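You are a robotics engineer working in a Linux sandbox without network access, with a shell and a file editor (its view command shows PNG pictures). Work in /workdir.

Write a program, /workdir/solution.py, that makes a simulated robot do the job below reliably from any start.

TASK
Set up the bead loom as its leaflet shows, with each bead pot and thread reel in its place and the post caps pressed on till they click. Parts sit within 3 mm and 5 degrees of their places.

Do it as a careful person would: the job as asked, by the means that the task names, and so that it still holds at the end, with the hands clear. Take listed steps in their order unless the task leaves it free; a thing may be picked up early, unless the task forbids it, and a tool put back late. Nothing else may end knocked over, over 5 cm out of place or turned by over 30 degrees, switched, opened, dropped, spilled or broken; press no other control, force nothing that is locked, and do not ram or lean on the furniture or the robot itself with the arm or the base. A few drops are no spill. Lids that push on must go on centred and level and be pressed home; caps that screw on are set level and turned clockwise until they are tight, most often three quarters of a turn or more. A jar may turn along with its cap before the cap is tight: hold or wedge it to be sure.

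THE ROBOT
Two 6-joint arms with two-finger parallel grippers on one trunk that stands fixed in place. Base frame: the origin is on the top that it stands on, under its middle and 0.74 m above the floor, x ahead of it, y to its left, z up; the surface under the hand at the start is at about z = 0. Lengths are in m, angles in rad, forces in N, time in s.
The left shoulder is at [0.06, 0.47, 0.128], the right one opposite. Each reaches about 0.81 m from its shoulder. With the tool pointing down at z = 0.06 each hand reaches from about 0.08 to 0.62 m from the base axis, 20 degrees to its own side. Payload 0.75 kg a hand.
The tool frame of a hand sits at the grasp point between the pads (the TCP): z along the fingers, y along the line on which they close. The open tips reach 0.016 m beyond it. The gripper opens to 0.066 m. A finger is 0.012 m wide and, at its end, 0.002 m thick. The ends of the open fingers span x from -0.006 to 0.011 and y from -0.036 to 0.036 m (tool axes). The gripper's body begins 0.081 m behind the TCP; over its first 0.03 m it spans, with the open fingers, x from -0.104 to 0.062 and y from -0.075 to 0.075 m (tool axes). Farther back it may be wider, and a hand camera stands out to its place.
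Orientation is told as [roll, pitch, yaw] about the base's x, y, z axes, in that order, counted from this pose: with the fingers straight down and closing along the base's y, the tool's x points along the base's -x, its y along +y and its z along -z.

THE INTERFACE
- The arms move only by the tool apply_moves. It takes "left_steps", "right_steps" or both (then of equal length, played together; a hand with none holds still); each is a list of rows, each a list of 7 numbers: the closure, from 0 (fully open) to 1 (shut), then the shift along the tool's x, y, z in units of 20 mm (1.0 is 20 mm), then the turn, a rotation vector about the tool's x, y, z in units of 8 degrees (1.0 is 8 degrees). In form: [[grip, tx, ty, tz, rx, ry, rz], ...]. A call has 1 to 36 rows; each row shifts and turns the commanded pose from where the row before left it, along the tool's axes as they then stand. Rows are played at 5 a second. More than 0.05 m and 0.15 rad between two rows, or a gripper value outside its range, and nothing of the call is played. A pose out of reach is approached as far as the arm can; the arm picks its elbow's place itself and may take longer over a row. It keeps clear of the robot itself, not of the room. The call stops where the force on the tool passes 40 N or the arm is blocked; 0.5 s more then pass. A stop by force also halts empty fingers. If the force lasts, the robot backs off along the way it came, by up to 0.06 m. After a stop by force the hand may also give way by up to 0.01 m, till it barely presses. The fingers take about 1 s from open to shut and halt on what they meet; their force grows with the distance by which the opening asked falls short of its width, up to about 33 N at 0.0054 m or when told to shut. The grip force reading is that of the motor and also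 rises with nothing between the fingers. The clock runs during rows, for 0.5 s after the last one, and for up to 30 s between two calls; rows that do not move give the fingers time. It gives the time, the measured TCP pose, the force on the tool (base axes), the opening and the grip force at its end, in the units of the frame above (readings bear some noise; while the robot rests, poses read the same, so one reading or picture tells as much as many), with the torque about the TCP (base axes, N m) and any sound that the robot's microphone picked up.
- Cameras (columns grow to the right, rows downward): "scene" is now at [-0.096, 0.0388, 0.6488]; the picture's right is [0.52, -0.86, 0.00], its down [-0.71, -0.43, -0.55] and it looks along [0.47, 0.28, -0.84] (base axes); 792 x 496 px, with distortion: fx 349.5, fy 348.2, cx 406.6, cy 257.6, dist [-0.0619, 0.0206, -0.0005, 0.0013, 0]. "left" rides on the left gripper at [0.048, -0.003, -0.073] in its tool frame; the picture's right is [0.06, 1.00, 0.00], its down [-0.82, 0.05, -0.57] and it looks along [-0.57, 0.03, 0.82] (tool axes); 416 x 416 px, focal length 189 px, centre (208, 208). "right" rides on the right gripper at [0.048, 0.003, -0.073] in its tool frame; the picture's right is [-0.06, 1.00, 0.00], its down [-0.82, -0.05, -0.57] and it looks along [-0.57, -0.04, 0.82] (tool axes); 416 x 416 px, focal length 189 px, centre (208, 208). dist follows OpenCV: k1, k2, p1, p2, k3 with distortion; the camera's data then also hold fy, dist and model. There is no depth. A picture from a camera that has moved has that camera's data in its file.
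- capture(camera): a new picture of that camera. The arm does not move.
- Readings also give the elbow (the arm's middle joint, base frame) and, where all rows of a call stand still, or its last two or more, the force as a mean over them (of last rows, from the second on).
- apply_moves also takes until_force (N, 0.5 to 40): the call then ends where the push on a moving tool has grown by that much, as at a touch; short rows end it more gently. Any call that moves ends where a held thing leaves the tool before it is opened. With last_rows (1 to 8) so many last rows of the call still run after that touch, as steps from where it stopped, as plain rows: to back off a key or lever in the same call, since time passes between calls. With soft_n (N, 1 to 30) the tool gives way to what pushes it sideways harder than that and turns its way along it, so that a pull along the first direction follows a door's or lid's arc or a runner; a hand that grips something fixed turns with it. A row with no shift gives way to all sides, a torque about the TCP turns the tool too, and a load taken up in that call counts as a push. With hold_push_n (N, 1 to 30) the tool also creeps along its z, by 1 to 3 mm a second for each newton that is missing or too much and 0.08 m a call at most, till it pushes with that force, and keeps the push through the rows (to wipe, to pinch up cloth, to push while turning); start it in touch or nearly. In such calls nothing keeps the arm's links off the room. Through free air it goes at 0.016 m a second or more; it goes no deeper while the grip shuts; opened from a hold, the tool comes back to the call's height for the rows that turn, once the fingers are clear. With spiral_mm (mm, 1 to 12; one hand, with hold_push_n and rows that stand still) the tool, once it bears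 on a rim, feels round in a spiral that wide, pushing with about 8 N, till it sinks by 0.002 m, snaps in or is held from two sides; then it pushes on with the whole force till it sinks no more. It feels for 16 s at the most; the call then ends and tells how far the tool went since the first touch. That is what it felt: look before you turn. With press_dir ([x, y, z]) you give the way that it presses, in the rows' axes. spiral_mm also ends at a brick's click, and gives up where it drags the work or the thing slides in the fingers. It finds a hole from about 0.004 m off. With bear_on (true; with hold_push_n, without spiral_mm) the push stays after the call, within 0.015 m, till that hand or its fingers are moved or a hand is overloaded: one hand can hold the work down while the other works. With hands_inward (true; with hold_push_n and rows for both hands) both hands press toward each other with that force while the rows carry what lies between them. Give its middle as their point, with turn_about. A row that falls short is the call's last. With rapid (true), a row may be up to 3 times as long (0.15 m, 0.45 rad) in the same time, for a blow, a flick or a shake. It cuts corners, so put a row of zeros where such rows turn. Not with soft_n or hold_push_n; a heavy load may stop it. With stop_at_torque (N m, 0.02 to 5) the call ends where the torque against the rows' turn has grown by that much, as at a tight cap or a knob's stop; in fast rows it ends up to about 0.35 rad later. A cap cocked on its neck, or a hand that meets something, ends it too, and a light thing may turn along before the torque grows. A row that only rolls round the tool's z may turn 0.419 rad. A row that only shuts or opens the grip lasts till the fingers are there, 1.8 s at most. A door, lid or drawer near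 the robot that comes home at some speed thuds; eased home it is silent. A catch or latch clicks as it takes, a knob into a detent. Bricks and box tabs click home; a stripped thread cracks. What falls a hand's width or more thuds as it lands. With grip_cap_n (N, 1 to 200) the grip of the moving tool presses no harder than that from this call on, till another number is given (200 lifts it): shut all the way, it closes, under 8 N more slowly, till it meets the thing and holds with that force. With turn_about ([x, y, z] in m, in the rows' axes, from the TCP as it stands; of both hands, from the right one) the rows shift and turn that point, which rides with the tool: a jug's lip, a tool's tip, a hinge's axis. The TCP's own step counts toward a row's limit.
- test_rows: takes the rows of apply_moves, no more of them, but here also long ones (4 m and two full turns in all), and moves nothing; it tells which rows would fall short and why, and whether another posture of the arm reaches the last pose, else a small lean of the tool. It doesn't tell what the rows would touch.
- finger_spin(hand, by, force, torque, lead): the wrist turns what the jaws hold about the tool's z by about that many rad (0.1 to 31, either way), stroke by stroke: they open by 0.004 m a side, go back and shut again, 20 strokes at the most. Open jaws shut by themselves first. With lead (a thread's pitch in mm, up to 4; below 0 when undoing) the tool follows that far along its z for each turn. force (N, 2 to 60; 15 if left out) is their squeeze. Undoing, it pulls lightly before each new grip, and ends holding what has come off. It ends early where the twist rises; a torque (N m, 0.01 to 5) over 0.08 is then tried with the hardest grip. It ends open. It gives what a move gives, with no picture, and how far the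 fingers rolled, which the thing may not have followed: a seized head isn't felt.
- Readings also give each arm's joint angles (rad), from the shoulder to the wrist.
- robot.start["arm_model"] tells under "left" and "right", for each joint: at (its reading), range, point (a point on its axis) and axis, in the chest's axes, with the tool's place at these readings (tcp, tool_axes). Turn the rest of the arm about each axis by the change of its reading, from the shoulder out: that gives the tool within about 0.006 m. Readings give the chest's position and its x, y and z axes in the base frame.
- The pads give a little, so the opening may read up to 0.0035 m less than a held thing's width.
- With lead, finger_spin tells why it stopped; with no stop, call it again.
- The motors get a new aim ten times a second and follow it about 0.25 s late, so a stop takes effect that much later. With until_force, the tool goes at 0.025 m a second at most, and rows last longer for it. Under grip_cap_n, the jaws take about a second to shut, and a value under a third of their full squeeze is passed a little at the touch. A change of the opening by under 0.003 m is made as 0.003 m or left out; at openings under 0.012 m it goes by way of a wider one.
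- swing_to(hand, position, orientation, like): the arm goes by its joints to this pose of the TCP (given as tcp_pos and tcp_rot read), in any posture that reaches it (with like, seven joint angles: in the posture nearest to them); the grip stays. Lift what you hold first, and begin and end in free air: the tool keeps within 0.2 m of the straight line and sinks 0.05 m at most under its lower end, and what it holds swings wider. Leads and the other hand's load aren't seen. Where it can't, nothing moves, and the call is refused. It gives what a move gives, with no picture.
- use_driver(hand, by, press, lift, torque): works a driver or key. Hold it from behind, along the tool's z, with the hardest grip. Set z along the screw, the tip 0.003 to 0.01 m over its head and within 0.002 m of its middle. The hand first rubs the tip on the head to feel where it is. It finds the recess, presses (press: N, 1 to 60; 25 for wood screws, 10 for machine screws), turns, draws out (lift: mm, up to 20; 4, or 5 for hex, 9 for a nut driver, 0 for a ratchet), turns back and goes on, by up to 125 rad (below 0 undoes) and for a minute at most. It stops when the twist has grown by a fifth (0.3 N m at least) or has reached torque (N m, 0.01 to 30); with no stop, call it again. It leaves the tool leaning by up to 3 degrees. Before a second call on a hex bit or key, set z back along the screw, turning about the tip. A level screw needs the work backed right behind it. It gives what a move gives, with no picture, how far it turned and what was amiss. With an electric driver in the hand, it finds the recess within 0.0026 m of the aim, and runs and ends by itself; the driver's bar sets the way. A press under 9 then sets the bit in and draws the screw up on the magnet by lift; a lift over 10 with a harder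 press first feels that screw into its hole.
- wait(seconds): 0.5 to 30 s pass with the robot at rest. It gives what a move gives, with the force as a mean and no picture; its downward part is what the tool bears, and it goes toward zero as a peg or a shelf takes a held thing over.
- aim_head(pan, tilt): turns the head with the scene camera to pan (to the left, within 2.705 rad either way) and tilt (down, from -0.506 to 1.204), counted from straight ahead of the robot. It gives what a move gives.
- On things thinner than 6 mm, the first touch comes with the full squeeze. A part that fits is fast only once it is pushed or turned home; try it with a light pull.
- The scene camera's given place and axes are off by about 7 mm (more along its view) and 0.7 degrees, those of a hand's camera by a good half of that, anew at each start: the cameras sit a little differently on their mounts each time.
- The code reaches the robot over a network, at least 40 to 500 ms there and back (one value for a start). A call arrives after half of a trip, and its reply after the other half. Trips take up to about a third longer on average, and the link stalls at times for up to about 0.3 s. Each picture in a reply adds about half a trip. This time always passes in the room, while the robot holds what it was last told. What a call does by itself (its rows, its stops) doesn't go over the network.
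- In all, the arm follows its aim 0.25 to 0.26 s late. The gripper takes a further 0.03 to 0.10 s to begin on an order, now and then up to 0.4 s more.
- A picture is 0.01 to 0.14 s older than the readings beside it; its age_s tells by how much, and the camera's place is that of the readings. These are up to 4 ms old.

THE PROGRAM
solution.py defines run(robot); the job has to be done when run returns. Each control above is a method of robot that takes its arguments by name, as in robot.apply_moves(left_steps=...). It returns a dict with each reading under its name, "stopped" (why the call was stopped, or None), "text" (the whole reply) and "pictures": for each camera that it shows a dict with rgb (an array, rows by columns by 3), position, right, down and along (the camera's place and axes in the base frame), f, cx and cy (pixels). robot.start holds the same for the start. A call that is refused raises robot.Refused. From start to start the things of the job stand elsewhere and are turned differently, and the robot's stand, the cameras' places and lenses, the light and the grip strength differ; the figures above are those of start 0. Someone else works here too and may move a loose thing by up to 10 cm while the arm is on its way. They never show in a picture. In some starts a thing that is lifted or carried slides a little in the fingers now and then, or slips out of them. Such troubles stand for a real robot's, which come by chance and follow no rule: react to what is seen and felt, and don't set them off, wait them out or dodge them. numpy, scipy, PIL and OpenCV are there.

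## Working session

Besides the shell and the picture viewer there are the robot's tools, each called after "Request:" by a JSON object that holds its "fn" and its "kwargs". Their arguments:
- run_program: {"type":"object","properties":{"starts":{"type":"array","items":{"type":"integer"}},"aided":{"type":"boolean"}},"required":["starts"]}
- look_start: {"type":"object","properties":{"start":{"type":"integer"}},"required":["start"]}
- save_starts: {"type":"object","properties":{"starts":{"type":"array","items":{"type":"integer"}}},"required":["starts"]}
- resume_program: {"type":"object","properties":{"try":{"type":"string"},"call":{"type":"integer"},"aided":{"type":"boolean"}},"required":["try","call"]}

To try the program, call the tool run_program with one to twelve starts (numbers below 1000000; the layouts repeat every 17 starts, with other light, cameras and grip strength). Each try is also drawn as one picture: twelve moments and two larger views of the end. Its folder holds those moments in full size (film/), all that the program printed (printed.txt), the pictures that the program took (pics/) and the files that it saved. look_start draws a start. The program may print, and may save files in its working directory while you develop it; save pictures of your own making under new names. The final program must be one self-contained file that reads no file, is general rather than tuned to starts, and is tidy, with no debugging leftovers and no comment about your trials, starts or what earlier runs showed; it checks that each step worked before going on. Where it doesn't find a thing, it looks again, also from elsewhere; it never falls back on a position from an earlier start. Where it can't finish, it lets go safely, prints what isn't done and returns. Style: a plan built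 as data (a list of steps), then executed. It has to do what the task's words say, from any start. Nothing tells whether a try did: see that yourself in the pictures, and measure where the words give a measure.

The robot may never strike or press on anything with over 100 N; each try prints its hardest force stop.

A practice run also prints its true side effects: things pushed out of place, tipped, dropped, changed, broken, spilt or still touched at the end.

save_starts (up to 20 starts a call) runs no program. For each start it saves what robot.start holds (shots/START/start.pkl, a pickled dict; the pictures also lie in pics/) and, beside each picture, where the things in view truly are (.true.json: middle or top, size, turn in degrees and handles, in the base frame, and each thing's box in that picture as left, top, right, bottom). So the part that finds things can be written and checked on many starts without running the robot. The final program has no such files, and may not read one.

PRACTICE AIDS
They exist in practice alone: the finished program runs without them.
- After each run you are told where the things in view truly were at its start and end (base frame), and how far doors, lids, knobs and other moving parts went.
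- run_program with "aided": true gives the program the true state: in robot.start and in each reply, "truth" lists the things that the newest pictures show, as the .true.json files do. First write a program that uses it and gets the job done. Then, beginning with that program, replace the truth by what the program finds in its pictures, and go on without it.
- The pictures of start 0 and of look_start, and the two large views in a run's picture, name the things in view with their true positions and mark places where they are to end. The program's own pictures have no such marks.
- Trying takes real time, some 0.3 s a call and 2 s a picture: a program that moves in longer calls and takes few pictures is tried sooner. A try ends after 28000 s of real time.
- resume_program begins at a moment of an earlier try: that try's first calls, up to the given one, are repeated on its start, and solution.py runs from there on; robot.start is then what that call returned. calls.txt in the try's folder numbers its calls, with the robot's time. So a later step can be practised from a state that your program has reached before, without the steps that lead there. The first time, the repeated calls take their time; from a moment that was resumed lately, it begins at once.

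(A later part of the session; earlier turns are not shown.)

```bash
cd /workdir; cat src/c_vision.py; cat dev/load.py
```

```text
# ---------------------------------------------------------------- pictures

TO_TONES = np.array([[0.3, 0.5, 0.2], [1, -1, 0], [0, 1, -1]], np.float32)   # brightness, redness, yellowness
TONE_SPREAD = np.array([0.30, 0.07, 0.11])
DARK_FLOOR = 12.0
PAINT_NAMES = list(PAINTS)
PAINT_TONES = np.array([PAINTS[name][:3] for name in PAINT_NAMES])


class View:
    """A picture with its camera's pose (x right, y down, z along) and the steps in tone at each pixel."""

    def __init__(self, picture, pose=None):
        self.rgb = np.asarray(picture["rgb"])
        self.size = np.array(self.rgb.shape[1::-1])
        self.focal = np.array([picture["f"], picture.get("fy", picture["f"])])
        self.centre = np.array([picture["cx"], picture["cy"]]) - 0.5
        self.dist = np.asarray(picture["dist"], float) if picture.get("dist") is not None else None
        axes = Rotation.from_matrix(np.c_[picture["right"], picture["down"], picture["along"]]).as_matrix()
        self.told_pose = frame(axes, picture["position"])
        self.pose = self.told_pose if pose is None else pose
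        self.hidden = np.zeros(self.rgb.shape[:2], np.uint8)
        self._steps = {}

    def steps(self, blur):
        """Gradients along x and y, scaled so that an edge gives its full step in log tone."""
        if blur not in self._steps:
            image = self.rgb.astype(np.float32)
            sharp = cv2.GaussianBlur(image, (0, 0), blur)
            scale = 2.5 * np.hypot(blur, 0.9) / (cv2.GaussianBlur(image, (0, 0), 2.0 + blur) + DARK_FLOOR)
            scale = scale.astype(np.float32)
            self._steps[blur] = [cv2.transform(cv2.Scharr(sharp, cv2.CV_32F, *way, scale=1 / 32) * scale, TO_TONES)
                                 for way in ((1, 0), (0, 1))]
        return self._steps[blur]

    def light(self):
        """A factor that turns the steps back into steps in light; in log tone an edge lies too far to its dark side."""
        image = self.rgb.astype(np.float32) @ TO_TONES[0]
        return (cv2.GaussianBlur(image, (0, 0), 2.6) + DARK_FLOOR) * np.sqrt(cv2.GaussianBlur(image, (0, 0), 0.6) + 3)

    def pixels(self, local):
        """Pixels of points that are given in the camera's axes."""
        flat = local[..., :2] / np.maximum(local[..., 2:], 1e-3)
        if self.dist is not None:
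            k1, k2, p1, p2, _ = self.dist
            x, y = flat[..., 0], flat[..., 1]
            r2 = np.minimum(x * x + y * y, 4.0)
            gain = 1 + k1 * r2 + k2 * r2 * r2
            flat = np.stack([x * gain + 2 * p1 * x * y + p2 * (r2 + 2 * x * x),
                             y * gain + p1 * (r2 + 2 * y * y) + 2 * p2 * x * y], -1)
        return flat * self.focal + self.centre

    def project(self, points):
        return self.pixels(carry(inverse(self.pose), points))

    def rays(self, pixels):
        pixels = np.asarray(pixels, float).reshape(-1, 2)
        local = np.c_[(pixels - self.centre) / self.focal, np.ones(len(pixels))]
        if self.dist is not None:
            for _ in range(6):
                local[:, :2] += (pixels - self.pixels(local)) / self.focal
        return local @ self.pose[:3, :3].T / np.linalg.norm(local, axis=1)[:, None]

    def on_level(self, pixels, z):
        rays, eye = self.rays(pixels), self.pose[:3, 3]
        return eye + rays * ((z - eye[2]) / np.minimum(rays[:, 2], -1e-3))[:, None]

    def shows(self, pixels, border=3):
        inside = ((pixels > border) & (pixels < self.size - 1 - border)).all(-1)
        column, row = np.moveaxis(np.clip(np.rint(pixels), 0, self.size - 1).astype(int), -1, 0)
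        return inside & (self.hidden[row, column] == 0)


@dataclass(eq=False)
class Body:
    kind: Kind
    pose: np.ndarray
    guessed: bool = False   # its pose is only roughly known

    @property
    def solids(self):
        return self.kind.solids

    @property
    def at(self):
        return self.pose[:3, 3]

    @property
    def rise(self):
        """How far it reaches above and below its middle."""
        return np.abs(self.pose[2, :3]) @ self.kind.half

    @property
    def askew(self):
        """Whether it does anything but stand upright on the table."""
        return lean_of(self.pose) > 0.1 or self.at[2] - self.rise > 0.01

    def filling(self, share):
        """Points spread through a share of its box."""
        return carry(self.pose, np.mgrid[-1:1:3j, -1:1:7j, -1:1:3j].reshape(3, -1).T * share * self.kind.half)


def cast_rays(view, rays, bodies):
    """For each ray: how far it goes, and the normal, the paint and the number of the body that it meets."""
    eye = view.pose[:3, 3]
    down = rays[:, 2] < -1e-3
    reach = np.where(down, -eye[2] / np.where(down, rays[:, 2], -1), 9.0) + 0.004
    normal = np.tile(UP, (len(rays), 1))
    paint, owner = np.full(len(rays), PAINT_NAMES.index("table")), np.full(len(rays), -1)
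    for number, body in enumerate(bodies):
        origin, local = carry(inverse(body.pose), eye), rays @ body.pose[:3, :3]
        for solid in body.solids:
            towards = solid.middle - origin
            near = np.flatnonzero(towards @ towards - (local @ towards) ** 2 < solid.radius ** 2)
            if len(near):
                distance, face = solid.cast(origin, local[near])
                first = distance < reach[near]
                near = near[first]
                reach[near], normal[near] = distance[first], face[first] @ body.pose[:3, :3].T
                paint[near], owner[near] = PAINT_NAMES.index(solid.paint), number
    return reach, normal, paint, owner


class Outline:
    """Points on the edges of some bodies that a view should show, with the step in tone to expect at each."""

    def __init__(self, view, bodies, others=(), spacing=3.0):
        points, normals, owners = [], [], []
        for number, body in enumerate(bodies):
            to_camera = inverse(view.pose) @ body.pose
            eye = inverse(to_camera)[:3, 3]
            ends = np.vstack([solid.edges(eye) for solid in body.solids])
            local = carry(to_camera, ends)
            depth = np.maximum(local[:, :, 2].mean(1), 0.04)
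            span = np.minimum(np.linalg.norm(np.diff(view.pixels(local), axis=1)[:, 0], axis=1),
                              2 * view.focal[0] * np.linalg.norm(ends[:, 1] - ends[:, 0], axis=1) / depth)
            count = np.diff(np.floor(np.r_[0, np.cumsum(span)] / spacing)).astype(int)
            edge = np.repeat(np.arange(len(ends)), count)
            share = (np.arange(len(edge)) - np.repeat(np.cumsum(count) - count, count) + 0.5) / count[edge]
            along = ends[edge, 1] - ends[edge, 0]
            spots = ends[edge, 0] + share[:, None] * along
            local = carry(to_camera, spots)
            pixels = view.pixels(local)
            way = view.pixels(carry(to_camera, spots + 1e-3 * along)) - pixels
            keep = (local[:, 2] > 0.02) & view.shows(pixels)
            points.append(spots[keep])
            normals.append(way[keep, ::-1] * [1, -1] / np.linalg.norm(way[keep], axis=1)[:, None])
            owners.append(np.full(keep.sum(), number))
        self.view, self.bodies = view, bodies
        self.points, self.normals, self.owners = np.vstack(points), np.vstack(normals), np.concatenate(owners)
        self._keep_visible([*bodies, *others])

    def _keep_visible(self, scene):
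        view, n = self.view, len(self.points)
        pixels = self.pixels(view.pose, [body.pose for body in self.bodies])
        world = self.in_frame(np.eye(4), [body.pose for body in self.bodies])
        distance = np.linalg.norm(world - view.pose[:3, 3], axis=1)
        offsets = np.array([-0.12, 0.12, -1.6, 1.6])[:, None, None]
        reach, normal, paint, owner = cast_rays(view, view.rays(pixels + offsets * self.normals), scene)
        reach, normal, paint, owner = (value.reshape(4, n, *value.shape[1:]) for value in (reach, normal, paint, owner))
        slack = 0.0012 + 0.006 * distance
        here = (np.abs(reach[:2] - distance) < slack) & (owner[:2] == self.owners)
        covered = (reach[:2] < distance - slack).any(0)
        step = PAINT_TONES[paint[1]] - PAINT_TONES[paint[0]]
        contrast = np.linalg.norm(step / TONE_SPREAD, axis=1)
        self.plain = contrast < 0.8
        folded = ((normal[0] * normal[1]).sum(1) < 0.7) | ~here.all(0)
        clear = (paint[2:] == paint[:2]).all(0)
        self.strength = np.where(self.plain, 0.35, np.clip(contrast / 3, 0.35, 1)) * np.where(clear, 1, 0.4)
        self.detector = np.where(self.plain[:, None], [1 / 0.3, 0, 0],
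                                 step / TONE_SPREAD ** 2 / np.maximum(contrast, 0.1)[:, None] ** 2)
        self.paints = paint[:2].T
        self.select(here.any(0) & ~covered & (~self.plain | (folded & clear)))

    def select(self, keep):
        for name in ("points", "normals", "owners", "plain", "strength", "detector", "paints"):
            setattr(self, name, getattr(self, name)[keep])

    def in_frame(self, outer, poses):
        local = np.empty_like(self.points)
        back = inverse(outer)
        for number, pose in enumerate(poses):
            mine = self.owners == number
            local[mine] = carry(back @ pose, self.points[mine])
        return local

    def pixels(self, camera, poses):
        return self.view.pixels(self.in_frame(camera, poses))

    def response(self, pixels, blur):
        """How much the picture at pixels[i, j] looks like edge point i; about 1 for a full match."""
        grid = pixels.astype(np.float32)
        along_x, along_y = (cv2.remap(steps, grid, None, cv2.INTER_LINEAR) for steps in self.view.steps(blur))
        value = (np.einsum("ijk,ik->ij", along_x, (self.detector * self.normals[:, :1]).astype(np.float32))
                 + np.einsum("ijk,ik->ij", along_y, (self.detector * self.normals[:, 1:]).astype(np.float32)))
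        return np.where(self.plain[:, None], np.abs(value), value)

    def match(self, pixels, reach):
        """Each point's offset along its normal to the likeliest edge nearby, and how good that edge is."""
        offsets = np.arange(-np.ceil(2 * reach) - 2, np.ceil(2 * reach) + 2.5) / 2
        grid = np.float32(pixels[:, None] + offsets[:, None] * self.normals[:, None])
        profile, points = self.response(grid, 0.6), np.arange(len(pixels))
        middle = profile[:, 2:-2]
        peak = (middle >= profile[:, 1:-3]) & (middle > profile[:, 3:-1]) & (middle > 0.15)
        nearness = np.exp(-0.5 * (offsets[2:-2] / (0.8 * reach)) ** 2)
        best = np.where(peak, np.minimum(middle, 1.0) * nearness, 0).argmax(1)
        quality = np.where(peak, np.clip(middle / 0.5, 0, 1), 0)[points, best]
        profile *= cv2.remap(self.view.light, grid, None, cv2.INTER_LINEAR)
        before, top, after = (profile[points, best + step] for step in (0, 2, 4))
        summit = np.clip(0.5 * (before - after) / np.minimum(before - 2 * top + after, -1e-6), -0.9, 0.9)
        offset = offsets[best + 2] + summit
        return np.where(quality > 0, offset, 0), quality


@dataclass
class Fit:
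    values: np.ndarray      # the fitted unknowns
    spread: np.ndarray      # their covariance
    support: np.ndarray     # for each body, the share of its outline that the picture bears out
    seen: np.ndarray        # for each body, how much outline is in view


def place_all(view, bodies, model, values):
    view.pose, poses = model(values)
    for body, pose in zip(bodies, poses):
        body.pose = pose


def search(view, bodies, others, model, guesses, blur, spacing=4.0):
    """Scores rows of guessed values, all near the first one, by how well the bodies' outlines meet edges."""
    place_all(view, bodies, model, guesses[0])
    outline = Outline(view, bodies, others, spacing)
    if len(outline.points) < 6:
        return np.zeros(len(guesses))
    start = outline.in_frame(*model(guesses[0]))
    slopes = np.stack([(outline.in_frame(*model(guesses[0] + step)) - start) / 1e-4
                       for step in np.eye(guesses.shape[1]) * 1e-4], 1).astype(np.float32)
    scores = []
    for moves in np.array_split(guesses - guesses[0], 1 + len(guesses) * len(start) // 100000):
        local = start[:, None].astype(np.float32) + moves.astype(np.float32) @ slopes
        scores.append(outline.strength @ np.clip(outline.response(view.pixels(local), blur), -0.2, 0.7))
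    return np.concatenate(scores) / (0.7 * outline.strength.sum())


def refine(view, bodies, others, model, values, prior, reaches=(5, 3, 2, 1.5), mean=None, trust=1.0):
    """Fits the unknowns of `model` (values -> camera pose, body poses) to the edges; `prior` is their covariance."""
    values, spacing = np.array(values, float), 2.5
    mean = np.zeros(len(values)) if mean is None else mean
    firmness = np.linalg.inv(np.diag(np.square(prior)) if np.ndim(prior) == 1 else prior)
    system = firmness
    for reach in reaches:
        place_all(view, bodies, model, values)
        outline = Outline(view, bodies, others, spacing)
        if len(outline.points) < 4:
            return Fit(values, np.linalg.inv(firmness), np.zeros(len(bodies)), np.zeros(len(bodies)))
        pixels = outline.pixels(*model(values))
        offset, quality = outline.match(pixels, reach)
        slope = np.stack([((outline.pixels(*model(values + step)) - pixels) * outline.normals).sum(1) / 1e-5
                          for step in np.eye(len(values)) * 1e-5], 1)
        change = np.zeros(len(values))
        for scale in (reach, reach / 2, reach / 3, reach / 3):
            weight = trust * outline.strength * quality / (1 + ((offset - slope @ change) / scale) ** 2) ** 2
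            system = firmness + slope.T * weight @ slope
            change = np.linalg.solve(system, slope.T * weight @ offset - firmness @ (values - mean))
        values += change
    place_all(view, bodies, model, values)
    borne = outline.strength * quality * (np.abs(offset - slope @ change) < 1.0)
    seen = np.bincount(outline.owners, outline.strength, len(bodies))
    return Fit(values, np.linalg.inv(system), np.bincount(outline.owners, borne, len(bodies)) / np.maximum(seen, 1e-6),
               seen * spacing)


def locate(view, bodies, others, model, prior, trust=1.0):
    """Like refine, but first searches, from coarse to fine, as far as the prior lets the outline stray."""
    prior = np.diag(np.square(prior)) if np.ndim(prior) == 1 else prior
    root, values = np.linalg.cholesky(prior), np.zeros(len(prior))
    place_all(view, bodies, model, values)
    outline = Outline(view, bodies, others, 6.0)
    if len(outline.points) < len(prior):
        return refine(view, bodies, others, model, values, prior, trust=trust)
    pixels = outline.pixels(*model(values))
    slope = np.stack([(outline.pixels(*model(1e-3 * way)) - pixels).ravel() / 1e-3 for way in root.T], 1)
    _, sizes, ways = np.linalg.svd(slope / np.sqrt(len(pixels)), full_matrices=False)
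    reach, per_pixel = 2.7 * sizes, ways @ root.T / np.maximum(sizes, 1e-6)[:, None]
    while reach.max() > 3.5:
        step = 2.0
        while np.prod(2 * np.round(reach / step) + 1) > 5000:
            step *= 1.1
        moves = lattice(0 * reach, **{f"v{k}": (half, step) for k, half in enumerate(reach)})
        guesses = values + moves @ per_pixel
        scores = search(view, bodies, others, model, guesses, round(step / 2), max(4.0, step))
        values = guesses[(scores - 0.004 * (np.linalg.solve(root, guesses.T) ** 2).sum(0)).argmax()]
        reach = np.minimum(reach, 1.2 * step)
    return refine(view, bodies, others, model, values, prior, (4, 3, 2, 1.5), trust=trust)


def lattice(start, **axes):
    """Guessed values: `start`, then a grid about it; axes are given as v<index>=(half width, step)."""
    start = np.asarray(start, float)
    ticks = [np.arange(-round(half / step), round(half / step) + 1) * step for half, step in axes.values()]
    grid = np.zeros((int(np.prod([len(t) for t in ticks])), len(start)))
    grid[:, [int(name[1:]) for name in axes]] = np.stack(np.meshgrid(*ticks), -1).reshape(len(grid), -1)
    return np.vstack([start, start + grid])
import glob, sys, pickle, time
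sys.path.insert(0,'/workdir/dev')
from mont import *
for _f in sorted(glob.glob('/workdir/src/[a-z]_*.py')):
    exec(compile(open(_f).read(),_f,'exec'))
np.set_printoptions(precision=2,suppress=True,linewidth=200)
def wrapped(angle, period=2 * np.pi): return (angle + period / 2) % period - period / 2
def draw(view,bodies,others=(),zoom=2,crop=None,match=2):
    im=cv2.resize(view.rgb,None,fx=zoom,fy=zoom,interpolation=cv2.INTER_CUBIC)
    o=Outline(view,bodies,others,3.0/zoom*1.5)
    if len(o.points):
        px=o.pixels(view.pose,[b.pose for b in bodies]); off,q=o.match(px,match)
        for p,f,k in zip(px,off,q):
            cv2.circle(im,tuple(np.rint(((p+0.5)*zoom-0.5)*4).astype(int).tolist()),3,(0,255,0) if k>0.3 and abs(f)<1 else (255,0,255),-1,cv2.LINE_AA,2)
    if crop is not None:
        x0,y0,x1,y1=[int(max(0,c*zoom)) for c in crop]; im=im[y0:y1,x0:x1]
    return im
def truth_pose(t): return upright(*t['centre'][:2],t['foot_top_z'][0],np.radians(t['yaw']))
def truth_kind(n):
    for k in('cap','post','comb','roller'):
        if k in n: return KINDS[k]
    return KINDS.get(n.split()[0]+' '+n.split()[-1])
def truth_body(t):
    k=truth_kind(t['name'])
    return Body(k,upright(*t['centre'],np.radians(t['yaw']))) if k else Body(LOOM,LOOM.standing(*t['centre'][:2],np.radians(t['yaw'])))
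def start_of(s): return pickle.load(open(f'/workdir/shots/{s}/start.pkl','rb'))
def truth_of(s):
    import json
    d=json.load(open(glob.glob(f'/workdir/shots/{s}/pics/*scene*.true.json')[0]))
    return d if isinstance(d,list) else [v for v in d.values() if isinstance(v,list)][0]
exec(open('/workdir/dev/hooks.py').read())
ALLK=dict(KINDS,loom=LOOM,leaflet=LEAFLET)
def load_view(run,n):
    d=pickle.load(open(glob.glob('/workdir/runs/%s/v/%03d_*.pkl'%(run,n))[0],'rb')); T=d['told']
    v=View(dict(rgb=cv2.imdecode(d['png'],1),f=d['focal'][0],fy=d['focal'][1],cx=d['centre'][0]+.5,cy=d['centre'][1]+.5,dist=d['dist'],right=T[:3,0],down=T[:3,1],along=T[:3,2],position=T[:3,3]),d['pose'])
    v.hidden=cv2.imdecode(d['hidden'],0)
    return v,[Body(ALLK[k],p) for k,p in d['bodies']],[Body(ALLK[k],p) for k,p in d['others']],d
def views_of(run,tag): return [int(os.path.basename(f)[:3]) for f in sorted(glob.glob('/workdir/runs/%s/v/*_%s.pkl'%(run,tag)))]
```

```bash
cd /workdir; cat src/h_moves.py; sed -n 1,217p src/d_finder.py
```

```text
# ---------------------------------------------------------------- choosing moves

RELAY_COST, TURN_COST = 2.5, 14.0


@dataclass
class Move:
    """A part taken up and put down with one grip."""
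    part: Body
    pick: Hold
    put: Hold
    stop: np.ndarray = None     # the pose on the table in which it ends, if it is stood there
    onward: float = 0.0         # the cost of what is then left to do

    @property
    def cost(self):
        return self.pick.cost + self.put.cost + self.onward


@dataclass
class Drag:
    """The loom slid along the table by a hold on one corner."""
    pick: Hold
    pull: np.ndarray

    def loom_after(self, loom, share):
        """The loom's x, y and yaw after a share of the pull; it trails behind the corner."""
        step, gyration = share * self.pull[:2] / 4, 0.012
        for count in range(4):
            lever = self.pick.part[:2, 3] + count * step - loom[:2]
            shift = (gyration * step + lever * (lever @ step)) / (gyration + lever @ lever)
            loom = loom + np.r_[shift, (lever[0] * shift[1] - lever[1] * shift[0]) / gyration]
        return loom

    def tool_after(self, loom, share):
        return nudged(self.pick.tool, np.r_[share * self.pull, 0, 0, (self.loom_after(loom, share) - loom)[2]])


def steadied(put):
    """Adds to the cost of fitting a reel with a stretched arm, which shakes enough to wedge it on its pin."""
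    if put.arm and put.grip.kind.shape == "reel":
        put.cost += 10 * max(1.4 - put.arm.chain.angles(put.tool)[2], 0)
    return put


class Planner:
    """Chooses the hand and the grip, and what has to be done first where no grip will do."""

    def __init__(self, bench):
        self.bench, self.failed = bench, []

    def hold(self, arm, grip, poses, obstacles, rolls=ROLLS[:1]):
        return best_hold(arm, grip, poses, obstacles, rolls, [hold.tool for hold in self.failed if hold.arm is arm])

    def holds(self, kind, pose, obstacles, picking=False):
        """The best hold for each arm and grip; the grips that only serve for picking up come last."""
        poses, grips = like_poses(kind, pose), Grip.all_for(kind, pose)
        grips += [other for grip in grips for other in grip.slanted() if picking]
        return (self.hold(arm, grip, poses, obstacles, grip.rolls if picking else ROLLS[:1])
                for grip in grips for arm in self.bench.arms)

    def can_pick(self, part, *without, ahead=()):
        obstacles = self.bench.obstacles(part, *without, ahead=ahead)
        return any(hold.cost < TOUCH_COST for hold in self.holds(part.kind, part.pose, obstacles, True))

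    def can_put(self, step, *without):
        obstacles = self.bench.obstacles(*without, ahead=self.bench.plan[:self.bench.plan.index(step)])
        return any(hold.cost < TOUCH_COST for hold in self.holds(step.kind, self.bench.goal(step), obstacles))

    def free_spots(self, part):
        """Spots on the table where the part could stand, the roomiest first."""
        obstacles = self.bench.obstacles(part)
        spots = np.mgrid[0.14:0.46:0.025, -0.2:0.5:0.025].reshape(2, -1).T
        room = np.array([obstacles.gaps(np.array([[x, y, 0.005], [x, y, 0.03]])).min() for x, y in spots])
        return [spots[number] for number in np.argsort(-room) if room[number] > part.kind.half[:2].min() + 0.016]

    def onward(self, pose, kind, puts, obstacles):
        """The cost of taking a part on from a pose on the table: to one of the puts, or a quarter turn upright."""
        poses, turns = like_poses(kind, pose), kind.turns_from(pose[2, :3])
        if not turns:
            return min((put.cost + self.hold(put.arm, put.grip, poses, obstacles).cost for put in puts), default=np.inf)
        better = [rest for rest in kind.rests if kind.turns_from(rest[2]) < turns]
        grips = [grip for grip in Grip.all_for(kind, pose) if any(map(grip.suits, better))]
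        return min(self.hold(arm, grip, [pose], obstacles).cost for grip in grips for arm in self.bench.arms)

    def relay(self, best, part, picks, puts, worst=np.inf):
        """A move cheaper than `best`, if any, that stands the part where another grip or the other hand takes it on."""
        bench, kind = self.bench, part.kind
        picks, puts = (sorted((hold for hold in holds if hold.arm), key=cost_of) for holds in (picks, puts))
        now, later, spots = bench.obstacles(part), bench.obstacles(part, ahead=bench.plan), self.free_spots(part)
        for rest in sorted(kind.rests, key=lambda rest: kind.turns_from(rest[2])):
            turns, suited = kind.turns_from(rest[2]), [pick for pick in picks if pick.grip.suits(rest)]
            yaws = np.arange(12 if abs(rest[2, 2]) < 0.5 else 1 if kind.round else 6) * np.pi / 6
            choices = list(itertools.product(spots, yaws)) if suited else []
            righted = turns < kind.turns_from(part.pose[2, :3])
            for count, ((x, y), yaw) in enumerate(choices):
                pose, toll = kind.standing(x, y, yaw, rest), RELAY_COST + TURN_COST * turns
                least = toll + suited[0].cost + (puts[0].cost if puts else worst)
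                if best.cost < least + 1 + 4 * (1 + turns) * count / len(choices):
                    break
                onward = toll + min(self.onward(pose, kind, puts[:5], later), TURN_COST - 2 if righted else worst)
                if onward + suited[0].cost < best.cost and bench.is_free(Body(kind, pose), part, 0.016):
                    for pick in itertools.takewhile(lambda pick: onward + pick.cost < best.cost, suited):
                        put = self.hold(pick.arm, pick.grip, like_poses(kind, pose), now)
                        best = cheapest([best, Move(part, pick, put, pose, onward)])
        return best

    def bring(self, part, step, direct=True):
        """The move that brings a loose part to the step's place, or to where it is easier to take from."""
        obstacles = self.bench.obstacles(part)
        picks = list(self.holds(part.kind, part.pose, obstacles, True))
        puts = list(map(steadied, self.holds(part.kind, self.bench.goal(step), obstacles)))
        direct = direct and not part.askew
        best = cheapest(Move(part, pick, put if direct else Hold(np.inf)) for pick, put in zip(picks, puts))
        return best, picks, puts

    def step_for(self, kind):
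        return next(step for step in self.bench.plan if step.kind is kind and step not in self.bench.done)

    def set_aside(self, part):
        move, picks, puts = self.bring(part, self.step_for(part.kind), direct=False)
        return self.relay(move, part, picks, puts)

    def first_move(self, step, parts):
        """What an empty hand should do for the step: mostly, to bring one of the parts."""
        bench, goal = self.bench, self.bench.goal(step)
        on_top = [part for part in bench.loose
                  if part.guessed and part.at[2] > goal[2, 3] + 0.01 and length(part.at - goal[:3, 3]) < 0.12]
        if on_top:
            return self.set_aside(max(on_top, key=lambda part: part.at[2]))
        parts = [part for part in parts if part.askew] or parts
        options = sorted((self.bring(part, step) for part in parts), key=lambda option: option[0].cost)
        best = options[0][0]
        for move, picks, puts in options:
            best = self.relay(best, move.part, picks, puts)
        others = [part for part in bench.loose if part is not best.part]
        near_goal, near_part = ([part for part in others if length(part.at - spot) < 0.18]
                                for spot in (goal[:3, 3], best.part.at))
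        if not self.can_put(step, best.part):
            in_the_way = [part for part in near_goal if self.can_put(step, best.part, part)]
            drag = not in_the_way and self.drag(step)
            if drag:
                return drag
        elif best.pick.cost > TOUCH_COST:
            in_the_way = [part for part in near_part if self.can_pick(best.part, part)]
        else:
            in_the_way = [part for part in near_goal if part.askew and overlap(part, bench.assembly()[0])
                          or not self.can_pick(part, *others, best.part, ahead=[step])]
        moves = (self.set_aside(part) for part in in_the_way)
        return next((move for move in moves if max(move.pick.cost, move.put.cost) < TOUCH_COST), best)

    def way_out(self, part, hold):
        """The sideways shift, mostly none, that takes a held part from under whatever overhangs it."""
        obstacles, points, straight = self.bench.obstacles(part), part.filling(1), np.zeros(3)

        def is_clear(shift):
            rises = (points + shift + height * UP for height in np.arange(0.005, 0.09, 0.01))
            return hold.arm.margin(shifted(hold.tool, shift)) > 0 and min(map(min, map(obstacles.gaps, rises))) > 0.002

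        def cost(shift):
            return obstacles.crowding(shifted(hold.tool, shift + 0.005 * UP), hold.grip.width) + 100 * length(shift)
        shifts = (reach * about_z(angle)[:, 0] for reach in (0.012, 0.024) for angle in np.arange(12) * np.pi / 6)
        if part.guessed or is_clear(straight):
            return straight
        return min(filter(is_clear, shifts), key=cost, default=straight)

    def next_move(self, step, arm):
        """Where the part in the hand should be put down."""
        bench, load, obstacles = self.bench, self.bench.load, self.bench.obstacles()
        direct = load.kind is step.kind and step not in bench.done and not load.askew
        goal = bench.goal(step if direct else self.step_for(load.kind))
        put = steadied(self.hold(arm, load, like_poses(load.kind, goal), obstacles)) if direct else Hold(np.inf)
        move = Move(load.body(arm.pose), Hold(0, arm, load), put)
        puts, worst = list(map(steadied, self.holds(load.kind, goal, obstacles))), 4 * TOUCH_COST
        move = self.relay(move, move.part, [move.pick], puts, worst)
        if move.put.cost < TOUCH_COST:
            return move
        onward = RELAY_COST + TURN_COST + min(cheapest(puts).cost, worst)
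        return cheapest([move, Move(move.part, move.pick, self.tipped(arm, obstacles), None, onward)])

    def tipped(self, arm, obstacles):
        """For a load that has turned too far to stand level: the hold that sets it on an edge, as level as may be."""
        bench, load = self.bench, self.bench.load
        rests = sorted((about_y(lean) @ TOOL_DOWN @ load.pose[:3, :3] for lean in LEANS),
                       key=lambda rest: -rest[2] @ load.axes[:, 2])
        for rest, (x, y) in itertools.product(rests, self.free_spots(load.body(arm.pose))[:60]):
            poses = [load.kind.standing(x, y, yaw, rest) for yaw in np.arange(12) * np.pi / 6]
            put = self.hold(arm, load, poses, obstacles)
            if put.cost < TOUCH_COST and bench.is_free(Body(load.kind, put.part), gap=0.016):
                return put
        return Hold(np.inf)

    def poke(self, step):
        """The hold that presses most nearly straight on a placed part."""
        poses, obstacles = turns_of(self.bench.goal(step), np.pi / 10), self.bench.obstacles()
        return cheapest(self.hold(arm, Poke(step.kind, lean), poses, obstacles)
                        for arm in self.bench.arms for lean in LEANS)

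    def drag(self, step):
        """The least drag that lets the hands get at all places that are left, if there is one."""
        bench, obstacles = self.bench, self.bench.obstacles()
        loom, drags = bench.calibration["loom"], []
        start, left = loom.copy(), [other for other in [step, *bench.plan] if other not in bench.done]
        for post in (post for post in bench.plan if post.part == "post"):
            kind = post.kind if post in bench.done else PEG
            pose = shifted(bench.goal(post), (kind.half - post.kind.half)[2] * UP)
            hold = cheapest(self.holds(kind, pose, obstacles))
            drags += [Drag(hold, reach * about_z(angle)[:, 0]) for reach in np.arange(0.02, 0.15, 0.015)
                      for angle in np.arange(12) * np.pi / 6 if hold.cost < TOUCH_COST]

        def effort(drag):
            change = drag.loom_after(start, 1) - start
            return max(length(change[:2]) / 0.05, abs(change[2]) / 0.52) + drag.pick.cost / 30

        def will_do(drag):
            loom[:] = drag.loom_after(start, 0.85)
            return (drag.pick.arm.margin(drag.tool_after(start, 1)) > 0 and bench.has_room_for_loom()
                    and all(self.can_put(other, *bench.loose) for other in left))
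        best = next(filter(will_do, sorted(drags, key=effort)), None)
        loom[:] = start
        return best


def path_through(arm, stations):
    """Tool poses a row apart that lead by the joints from station to station, never lower than the straight way."""
    chain, poses = arm.chain, []
    for start, end in zip(stations, stations[1:]):
        first, last = chain.angles(start), chain.angles(end)
        count = int(np.ceil(max(length(end[:3, 3] - start[:3, 3]) / 0.035, length(last - first) / 0.125, 1)))
        for share in np.arange(1, count + 1) / count:
            pose = chain.pose(first + share * (last - first))
            pose = shifted(pose, max(start[2, 3] + share * (end[2, 3] - start[2, 3]) - pose[2, 3], 0) * UP)
            outward = about_z(chain.angles(pose)[0])[:, 0]
            pushed = (shifted(pose, out * outward) for out in np.arange(0, 0.15, 0.004))
            poses.append(next((pose for pose in pushed if chain.leftmost(chain.angles(pose)) < arm.wall), pose))
    return poses


def clear_path(arm, goal, obstacles, load=None):
    """A path to the goal that keeps the hand and its load clear of things."""
    chain, start = arm.chain, arm.target
    points = hand_points(round(arm.width / MM))[0]
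    if load:
        points = np.vstack([points, *(carry(load.pose, solid.corners) for solid in load.kind.solids)])

    def clearance(poses):
        return min(obstacles.gaps(carry(pose, points)).min() for pose in poses)

    def drawn_in(pose, share):
        angles = chain.angles(pose)
        return chain.pose(angles + share * (np.r_[angles[0], -0.2, 1.7, 0, 1.6, angles[5]] - angles))
    enough, best = min(0.025, 0.9 * clearance([start, goal])), (-np.inf, None)
    for share in (0, 0.3, 0.6, 1):
        stations = [start, drawn_in(start, share), drawn_in(goal, share), goal] if share else [start, goal]
        path = path_through(arm, stations)
        best = max(best, (clearance(path), path), key=lambda option: option[0])
        if best[0] >= enough:
            break
    return best[1]


def viewpoints(arm, spots, heights, obstacles, most):
    """Tool poses from which the hand's camera looks at one of the spots, in postures that differ as much as may be."""
    poses, taken = [], []
    for spot, height, yaw, lean in itertools.product(spots, heights, np.arange(-3, 3.1, 0.5), (-0.6, -0.3, 0, 0.3)):
        rotation = about_z(yaw) @ about_y(lean) @ TOOL_DOWN
        sight = rotation @ unit(np.array([-0.35, 0, 1]))
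        pose = frame(rotation, spot + sight * (height - spot[2]) / sight[2])
        if arm.margin(pose) > 0.12 and abs(arm.chain.angles(pose)[5]) < 1.8 and obstacles.crowding(pose, WIDEST) == 0:
            poses.append(pose)
    angles = np.reshape([arm.chain.angles(pose) for pose in poses], (-1, 6)) * [2, 2, 2, 1, 1, 0.5]
    while len(taken) < min(most, len(poses)):
        apart = np.linalg.norm(angles[:, None] - (angles[taken] if taken else angles.mean(0)), axis=2).min(1)
        taken.append(apart.argmax() if taken else apart.argmin())
    return [poses[number] for number in taken]


# ---------------------------------------------------------------- finding things

WORK_AREA = np.array([[-0.08, -0.45], [0.68, 0.68]])


@dataclass(eq=False)
class Sighting(Body):
    colour: float = 0.0
    support: float = 0.0
    seen: float = 0.0

    @property
    def merit(self):
        return self.support * np.sqrt(self.colour)

    @property
    def passable(self):
        """Whether it will do where the thing was expected; glare may have washed its colours out."""
        return self.support > 0.45 and self.support * self.colour ** 0.3 > 0.36

    @property
    def evidence(self):
        """Among sightings of one thing, it is greatest for the plainest pose that explains the most edges."""
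        odd = (np.abs(self.pose[2, :3]).max() < 0.999) + (self.at[2] - self.rise > 0.008) + (self.pose[2, 2] < 0.7) / 2
        return (self.support - 0.45) * self.seen * np.sqrt(self.colour) * 0.85 ** odd


def square(pixels):
    return np.ones((pixels, pixels), np.uint8)


def spun(pose, angle):
    return nudged(pose, np.r_[0, 0, 0, 0, 0, angle])


class Finder:
    """Finds things that lie on a level surface in one view: colours propose places, edges confirm them."""

    def __init__(self, view, known=()):
        self.view, self.known = view, list(known)
        self.tones = np.log(cv2.GaussianBlur(view.rgb.astype(np.float32), (0, 0), 0.7) + DARK_FLOOR) @ TO_TONES.T
        self.tones -= self._table_tones()
        self._maps = {}

    def _table_tones(self):
        """The table's own tone at each pixel, which follows shadows and patches of sun."""
        view, small = self.view, self.tones[2::4, 2::4]
        rows, columns = np.mgrid[2:view.size[1]:4, 2:view.size[0]:4]
        pixels = np.stack([columns, rows], -1).reshape(-1, 2)
        spots = view.on_level(pixels, 0)[:, :2]
        bare = view.shows(pixels, 0) & ((spots > WORK_AREA[0]) & (spots < WORK_AREA[1])).all(1)
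        bare &= cast_rays(view, view.rays(pixels), self.known)[3] < 0
        bare = bare.reshape(rows.shape) & (small[..., 1] + small[..., 2] > 0.05)
        local = np.median(small[bare] if bare.sum() > 50 else small.reshape(-1, 3), 0) + np.zeros_like(small)
        for spread, blur in (((0.5, 0.06, 0.08), 10), ((0.3, 0.04, 0.05), 5), ((0.2, 0.03, 0.04), 3)):
            weight = (bare * np.exp(-0.5 * (((small - local) / spread) ** 2).sum(2)))[..., None].astype(np.float32)
            total = cv2.GaussianBlur(weight, (0, 0), blur)[..., None] + 0.01
            local = (cv2.GaussianBlur(small * weight, (0, 0), blur) + 0.01 * local) / total
        return cv2.resize(local, tuple(view.size.tolist()))

    def paint_map(self, paint):
        """How much each pixel looks like a paint, from 0 to 1; what is out of sight counts as 0.3."""
        if paint not in self._maps:
            like = 0
            for *tone, red, yellow in (PAINTS[paint], *GLARE.get(paint, ())):
                off = (self.tones - np.float32(tone)) / np.float32([0.33, red, yellow])
                uneven = (-1, 2) if paint == "table" else (-0.65, 1)       # the weights of too dark and too bright
                off[..., 0] = np.maximum(uneven[0] * off[..., 0], uneven[1] * off[..., 0])
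                like = np.maximum(like, np.exp(-0.5 * np.maximum((off * off).sum(2) - 1.5, 0)))
            if paint not in ("table", "pine"):
                like *= like / (like + self.paint_map("table") + 1e-6)
            like[self.view.hidden > 0] = 0.3
            self._maps[paint] = like
        return self._maps[paint]

    def edge_map(self):
        """Where the brightness steps; bare steel mirrors the table and shows by nothing else."""
        return cv2.morphologyEx(self.tones[..., 0], cv2.MORPH_GRADIENT, square(3)) > 0.15

    def likeness(self, paint, pixels):
        """The paint's map at a table of pixels."""
        return np.vstack([cv2.remap(self.paint_map(paint), rows, None, cv2.INTER_NEAREST, borderValue=0.3)
                          for rows in np.array_split(pixels.astype(np.float32), 1 + len(pixels) // 30000)])

    def colour_match(self, body, places):
        """How well the colours on and around the body would suit it with its middle at each of the places nearby."""
        view, eye, half = self.view, self.view.pose[:3, 3], body.kind.half
        step = max(half.min() / 2.6, length(half) / 16)
        ticks = np.arange(-length(half) - 2 * step, length(half) + 2.5 * step, step)
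        across = np.linalg.svd((body.at - eye)[None])[2][1:]
        sheet = body.at + np.stack(np.meshgrid(ticks, ticks), -1).reshape(-1, 2) @ across
        _, _, paints, owner = cast_rays(view, unit(sheet - eye), [body])
        hit = (owner == 0).reshape(len(ticks), -1).astype(np.uint8)
        rim = cv2.dilate(hit, cv2.getStructuringElement(cv2.MORPH_CROSS, (3, 3)))
        around = (cv2.dilate(hit, square(5)) > rim).ravel()
        offsets, middles = np.float32(view.project(sheet) - view.project(body.at)), np.float32(view.project(places))
        scale = np.float32((body.at - eye) @ view.pose[:3, 2] / ((places - eye) @ view.pose[:3, 2]))

        def mean(paint, marks):
            marks = offsets[marks][::1 + marks.sum() // 40]
            return self.likeness(PAINT_NAMES[paint], middles[:, None] + scale[:, None, None] * marks).mean(1)
        shown, counts = np.unique(paints[owner == 0], return_counts=True)
        if not len(shown) or not around.any():
            return np.zeros(len(places))
        inside = np.average([mean(paint, (paints == paint) & (owner == 0)) for paint in shown], 0, counts ** 0.7)
        return inside * (1 - 0.7 * mean(shown[counts.argmax()], around))

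    def confirm(self, kind, pose, shift, swing, others=()):
        """The best fit of the kind's outline within about `shift` and `swing` of the pose."""
        view, body = self.view, Sighting(kind, pose)
        camera, others = view.pose, [*self.known, *others]
        pixel, radius = length(pose[:3, 3] - camera[:3, 3]) / view.focal[0], length(kind.half)

        def model(values):
            return camera, [nudged(pose, np.r_[values[:2], 0, 0, 0, values[2]])]
        values, step = np.zeros(3), max(1.5 * pixel, shift / 6)
        for reach, angle in ((shift, swing), (step, step / radius))[:1 + (step > 2.5 * pixel)]:
            step = max(1.5 * pixel, reach / 6)
            guesses = lattice(values, v0=(reach, step), v1=(reach, step), v2=(min(angle, swing), step / radius))
            values = guesses[search(view, [body], others, model, guesses, round(max(step / pixel / 1.5, 1))).argmax()]
        fit = refine(view, [body], others, model, values, [0.02, 0.02, 0.3 if swing else 1e-4], (3, 2, 1.5), values)
        return self._rate(body, fit, 15)

    def settle(self, sighting, tilt=1e-4):
        """Fits a sighting again with its height free too, which takes up the error in the camera's height."""
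        camera, pose = self.view.pose, sighting.pose
        spreads = [0.003, 0.003, 0.004, tilt, tilt, 1e-4 if sighting.kind.round and abs(pose[2, 2]) > 0.9 else 0.06]
        fit = locate(self.view, [sighting], self.known, lambda values: (camera, [nudged(pose, values)]), spreads, 0.3)
        return self._rate(sighting, fit, 25)

    def _rate(self, sighting, fit, least):
        """Sets a sighting's scores; colours count only as far as known things leave it in sight."""
        rays = unit(sighting.filling(0.8) - self.view.pose[:3, 3])
        alone, among = ((cast_rays(self.view, rays, [sighting, *others])[3] == 0).sum() for others in ([], self.known))
        sighting.support, sighting.seen = fit.support[0] * (fit.seen[0] > least), fit.seen[0]
        sighting.colour = self.colour_match(sighting, sighting.at[None])[0] * min(2 * among / max(alone, 1), 1)
        return sighting

    def _places(self, kind, rest, level, step, near, within):
        """Places on a grid, in view, where the picture has one of the kind's main colours."""
        view, height = self.view, kind.standing(0, 0, 0, rest)[2, 3]
        spots = np.mgrid[WORK_AREA[0, 0]:WORK_AREA[1, 0]:step, WORK_AREA[0, 1]:WORK_AREA[1, 1]:step].reshape(2, -1).T
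        places = np.c_[spots, np.full(len(spots), level + height)]
        keep = view.shows(view.project(places)) & ((places - view.pose[:3, 3]) @ view.pose[:3, 2] > 0.03)
        places = places[keep if near is None else keep & (np.linalg.norm(spots - near[:2], axis=1) < within)]
        if not len(places):
            return places
        pixels = view.project(places[:, None] + np.vstack([np.eye(3), -np.eye(3)]) * [2 * step, 2 * step, 0.7 * height])
        return places[np.max([self.likeness(solid.paint, pixels).max(1) for solid in kind.solids[:2]], 0) > 0.35]

    def find(self, kind, most, rest=np.eye(3), near=None, within=0.0, level=0.0, yaws=None):
        """Sightings of the kind from up to `most` proposals, the best first."""
        half, stands = np.abs(rest[:2]) @ kind.half, abs(rest[2, 2]) > 0.9
        period = 0 if kind.round and stands else kind.period if stands else 2 * np.pi
        swing = 0.7 * half.min() / length(half) if period else 0
        quarters = half.max() < 1.3 * half.min()
        turns = np.arange(0, period, np.pi / 2 if quarters else np.pi) if period and not yaws else [0]
        yaws = yaws or (np.linspace(0, period, int(np.ceil(period / swing)), endpoint=False) if period else [0.0])
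        places = self._places(kind, rest, level, min(0.4 * half.min(), 0.012), near, within)
        rays = unit(places - self.view.pose[:3, 3])
        tiles = np.floor(rays[:, :2] / 0.2) @ [100, 1]
        scores = np.zeros((len(places), len(yaws)))
        for tile, (number, yaw) in itertools.product(np.unique(tiles), enumerate(yaws)):
            mine = places[tiles == tile]
            sample = Body(kind, kind.standing(*mine[:, :2].mean(0), yaw, rest, level))
            scores[tiles == tile, number] = self.colour_match(sample, mine)
        found = []
        for thing in self.known:
            scores[(np.abs(carry(inverse(thing.pose), places)) < thing.kind.half).all(1)] = 0
        while len(found) < most and len(places) and scores.max() > 0.28:
            best, number = np.unravel_index(scores.argmax(), scores.shape)
            pose = kind.standing(*places[best, :2], yaws[number], rest, level)
            found.append(max((self.confirm(kind, spun(pose, angle), 0.8 * half.min(), 0.7 * swing) for angle in turns),
                             key=lambda sighting: sighting.merit))
            scores[np.linalg.norm(places - places[best], axis=1) < 1.2 * half.min()] = 0
            if found[-1].merit > 0.6:
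                scores[(np.abs(carry(inverse(found[-1].pose), places)) < kind.half + half.min()).all(1)] = 0
                scores[cast_rays(self.view, rays, found[-1:])[3] == 0] = 0
        return sorted(found, key=lambda sighting: -sighting.merit)

    def find_fallen(self, kind, lead=None):
        """Sightings of the kind any way up, level or leaning, on the table, board or pots; near any lead."""
        rough = [sighting for rest in kind.rests for level in (0, 0.022, 0.046)
                 for sighting in self.find(kind, 3, rest, lead and lead.at, 0.05, level)]
        rough += [self.confirm(kind, lead.pose, 0.01, 0.2)] if lead else []
        return [self.settle(Sighting(kind, sighting.pose), tilt)
                for sighting in rough if sighting.merit > 0.2 for tilt in (1e-4, 0.15)]

    def find_leaflets(self):
        """Sightings of leaflets, the best first; they may reach far out of the picture."""
        found = [self.confirm(LEAFLET, rough.pose @ upright(0, along), 0.06, 0.05)
                 for rough in self.find(LEAFLET, 5, yaws=[-0.15, 0, 0.15]) for along in np.linspace(-0.2, 0.2, 5)]
        return sorted((leaflet for leaflet in found if leaflet.support > 0.24), key=lambda leaflet: -leaflet.support)

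    def find_loom(self):
        """The loom's base, wherever it lies: its look from above proposes poses."""
        cell, (low, high) = 0.0025, WORK_AREA
        grid = np.moveaxis(np.mgrid[low[0] - 0.1:high[0]:cell, low[1]:high[1] + 0.1:cell], 0, -1)
        pixels = self.view.project(np.dstack([grid, np.full(grid.shape[:2], 2 * LOOM.half[2])])).astype(np.float32)
        grey = np.log(self.view.rgb.astype(np.float32) + DARK_FLOOR) @ TO_TONES[0]

        def detail(image):
            return np.clip(cv2.GaussianBlur(image, (0, 0), 1) - cv2.GaussianBlur(image, (0, 0), 4), -0.2, 0.2)
        above = detail(cv2.remap(grey, pixels, None, cv2.INTER_LINEAR, borderMode=cv2.BORDER_REPLICATE))
        proposals = []
        for yaw in np.radians(np.arange(0, 360, 3)):
            look = np.zeros((161, 161), np.float32)
            for prism in (prism for solid in LOOM.solids for prism in (solid, *solid.hollows)):
                corners = np.int32(16 * (80 + carry(upright(0, 0, 0, yaw), prism.corners)[:, 1::-1] / cell))
                cv2.fillConvexPoly(look, cv2.convexHull(corners), PAINTS[prism.paint or "pine"][0], shift=4)
            _, score, _, (column, row) = cv2.minMaxLoc(cv2.matchTemplate(above, detail(look), cv2.TM_CCORR))
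            proposals.append((score, LOOM.standing(*grid[row + 80, column + 80], yaw)))
        proposals.sort(key=lambda proposal: -proposal[0])
        poses = [spun(pose, angle) for _, pose in proposals[:3] for angle in (0, np.pi)]
        return max((self.confirm(LOOM, pose, 0.008, 0.04) for pose in poses), key=lambda sighting: sighting.support)
```

```bash
cd /workdir; grep -n "class Grip" -A130 src/f_room.py; ls runs | grep 044; ls runs/044*168*/; python3 - <<'E'
import pickle
for n,d,pose in pickle.load(open('/tmp/white168.pkl','rb')): print(n,pose[:3,3].round(3),pose[:3,2].round(2))
E
```

```text
193:class Grip:
194-    kind: Kind
195-    axes: np.ndarray    # in the part's frame: across the grip, along its closing line, and upward
196-    width: float
197-    place: np.ndarray   # where the fingers bear, in these axes
198-    lean: float         # about the closing line
199-    cost: float
200-    floor = 0.0         # the height that the hand has to stay above
201-
202-    @staticmethod
203-    def all_for(kind, pose):
204-        """The grips on a part that lies as at the pose."""
205-        up, table = AXES[(AXES @ pose[2, :3]).argmax()], GRIPS[kind.shape]
206-        if not kind.turns_from(up):
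207-            return [Grip(kind, CLOSING[axis], width * MM, np.array([across, 0, height]) * MM, lean,
208-                         cost=1.5 * ((across, height) != table[0][2:]))
209-                    for axis, width, across, height in table for lean in LEANS]
210-        lines = [line for line in AXES
211-                 if not line @ up and np.abs(line) @ kind.size < WIDEST_PART and not (kind.round and line[2])]
212-        return [Grip(kind, np.c_[np.cross(line, up), line, up], 2 * np.abs(line) @ kind.half,
213-                     np.array([np.sign(lean), 0, 1]) * 0.0025, lean, cost=0)
214-                for line in lines for lean in TURNING_LEANS]
215-
216-    def slanted(self):
217-        """The same grip aslant of a cap's sides, for where no hand can get square to them."""
218-        angles = (-0.4, 0.4) if self.kind.shape == "cap" and self.axes[2, 2] > 0.5 else ()
219-        return [replace(self, axes=self.axes @ about_z(angle), width=(self.width + 0.003) / np.cos(angle), cost=6)
220-                for angle in angles]
221-
222-    @property
223-    def is_square(self):
224-        return np.isclose(np.abs(self.axes).sum(), 3)
225-
226-    @property
227-    def rise(self):
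228-        return np.abs(self.axes[:, 2]) @ self.kind.half
229-
230-    @property
231-    def depth(self):
232-        """How far the part reaches in between the fingers."""
233-        return self.rise - self.place[2] + (FINGERTIP - GRIP_POINT)[2]
234-
235-    @property
236-    def rolls(self):
237-        """The hand may take a part rolled towards one finger if the part is tall enough to swing into line."""
238-        return ROLLS if self.rise > 0.025 else ROLLS[:1]
239-
240-    def span(self, roll=0.0):
241-        """The opening that the part takes up."""
242-        return self.width * np.cos(roll) + self.depth * np.sin(abs(roll))
243-
244-    def tool(self, roll=0.0):
245-        """The tool's pose in the part's frame."""
246-        rotation, pivot = about_y(self.lean) @ TOOL_DOWN, self.rise - self.depth / 2
247-        straight = frame(rotation, self.place - pivot * UP - rotation @ GRIP_POINT)
248-        return frame(self.axes) @ frame(turn([roll, 0, 0]), pivot * UP) @ straight
249-
250-    def suits(self, rest):
251-        """Whether it can put the part on the table rolled by `rest` from upright, which must not be a step back."""
252-        kind = self.kind
253-        tools = (pose @ self.tool() for pose in like_poses(kind, kind.standing(0, 0, 0, rest)))
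254-        return kind.turns_from(rest[2]) <= kind.turns_from(self.axes[:, 2]) and any(
255-            tool[2, 2] < -0.55 and headroom(tool, self.width + 0.012) > self.floor for tool in tools)
256-
257-
258-@dataclass
259-class Load(Grip):
260-    """The grip on a part that is in the hand, with the part's pose in the tool frame as it was last seen."""
261-    pose: np.ndarray
262-    askew: bool = False     # it has to be stood on the table before it goes to its place
263-    jolted: bool = False    # it may have turned in the fingers
264-    floor = -0.02           # it has to be put down even if it has slid up between the fingers
265-
266-    def tool(self, roll=0.0):
267-        return inverse(self.pose)
268-
269-    def body(self, tool):
270-        return Body(self.kind, tool @ self.pose)
271-
272-
273-class Poke(Grip):
274-    """The shut fingers with their lowest point on the middle of the part's top."""
275-
276-    def __init__(self, kind, lean):
277-        super().__init__(kind, np.eye(3), 0.0, kind.half * UP, lean, 0.0)
278-
279-    def tool(self, roll=0.0):
280-        rotation = about_y(self.lean) @ TOOL_DOWN
281-        return frame(rotation, self.place - rotation @ (FINGERTIP - [0.0045 * np.sign(self.lean), 0, 0]))
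282-
283-
284-@dataclass
285-class Hold:
286-    """One way to have a part in the hand at some pose."""
287-    cost: float
288-    arm: Arm = None
289-    grip: Grip = None
290-    part: np.ndarray = None         # the part's pose, turned into the one of its like poses that the grip refers to
291-    roll: float = 0.0
292-
293-    @property
294-    def tool(self):
295-        return self.part @ self.grip.tool(self.roll)
296-
297-
298-def cost_of(option):
299-    return option.cost
300-
301-
302-def cheapest(options):
303-    return min(options, key=cost_of)
304-
305-
306-def like_poses(kind, pose):
307-    """The poses in which the part fills the same space the same way up."""
308-    if kind.shape == "roller":
309-        level = upright(*pose[:3, 3], np.arctan2(-pose[0, 1], pose[1, 1]))
310-        return [level @ frame(about_z(yaw) @ about_y(roll)) for yaw in (0, np.pi) for roll in np.linspace(-0.6, 0.6, 9)]
311-    return turns_of(pose, np.pi / 10 if kind.round else kind.period)
312-
313-
314-def turns_of(pose, step):
315-    return [pose @ frame(about_z(yaw)) for yaw in np.arange(0, 2 * np.pi - 0.01, step)]
316-
317-
318-def lift_of(body):
319-    """The way up from where a part is to where it is carried."""
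320-    return max(CARRY_HEIGHT - body.at[2] + body.rise, 0.04) * UP
321-
322-
323-def backed(tool, height=CARRY_HEIGHT + 0.016):
044_start166
044_start167
044_start168
044_start169
044_start170
044_start171
044_start172
044_start173
calls.txt
film
film.png
pics
printed.txt
solution.py
90 [ 0.431 -0.223  0.014] [ 0.01 -0.02  1.  ]
93 [ 0.44  -0.216  0.014] [-0.  0.  1.]
96 [ 0.429 -0.22   0.014] [ 0.01 -0.02  1.  ]
103 [ 0.434 -0.215  0.014] [ 0.   -0.01  1.  ]
106 [ 0.448 -0.199  0.018] [ 0.27  0.96 -0.01]
109 [ 0.458 -0.211  0.02 ] [0.03 0.   1.  ]
130 [ 0.137 -0.132  0.018] [-0.6  0.8 -0. ]
133 [ 0.092 -0.121  0.005] [ 0.04 -0.   -1.  ]
155 [ 0.135 -0.062  0.018] [-0.59  0.81 -0.02]
158 [ 0.133 -0.06   0.016] [-0.56  0.83 -0.04]
169 [ 0.132 -0.064  0.018] [-0.55  0.83 -0.02]
172 [ 0.131 -0.062  0.016] [ 0.56 -0.82  0.02]
193 [ 0.247 -0.029  0.018] [ 0.03 -1.    0.01]
195 [0.071 0.021 0.018] [ 0.58 -0.81 -0.01]
198 [0.071 0.02  0.018] [-0.59  0.81 -0.01]
201 [0.07  0.023 0.018] [-0.64  0.77 -0.01]
211 [0.07  0.019 0.018] [ 0.59 -0.81  0.02]
214 [0.069 0.021 0.016] [ 0.58 -0.82  0.03]
229 [0.07  0.019 0.018] [ 0.6  -0.8   0.02]
232 [0.068 0.02  0.016] [-0.57  0.82 -0.03]
438 [0.07  0.019 0.018] [-0.57  0.82 -0.02]
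441 [0.069 0.021 0.015] [ 0.59 -0.81  0.03]
805 [0.033 0.062 0.018] [ 0.22 -0.98  0.  ]
808 [-0.002  0.1    0.018] [-0.29 -0.96 -0.  ]
828 [0.411 0.015 0.015] [-0.01 -0.    1.  ]
831 [0.41  0.016 0.014] [-0.01  0.01  1.  ]
```

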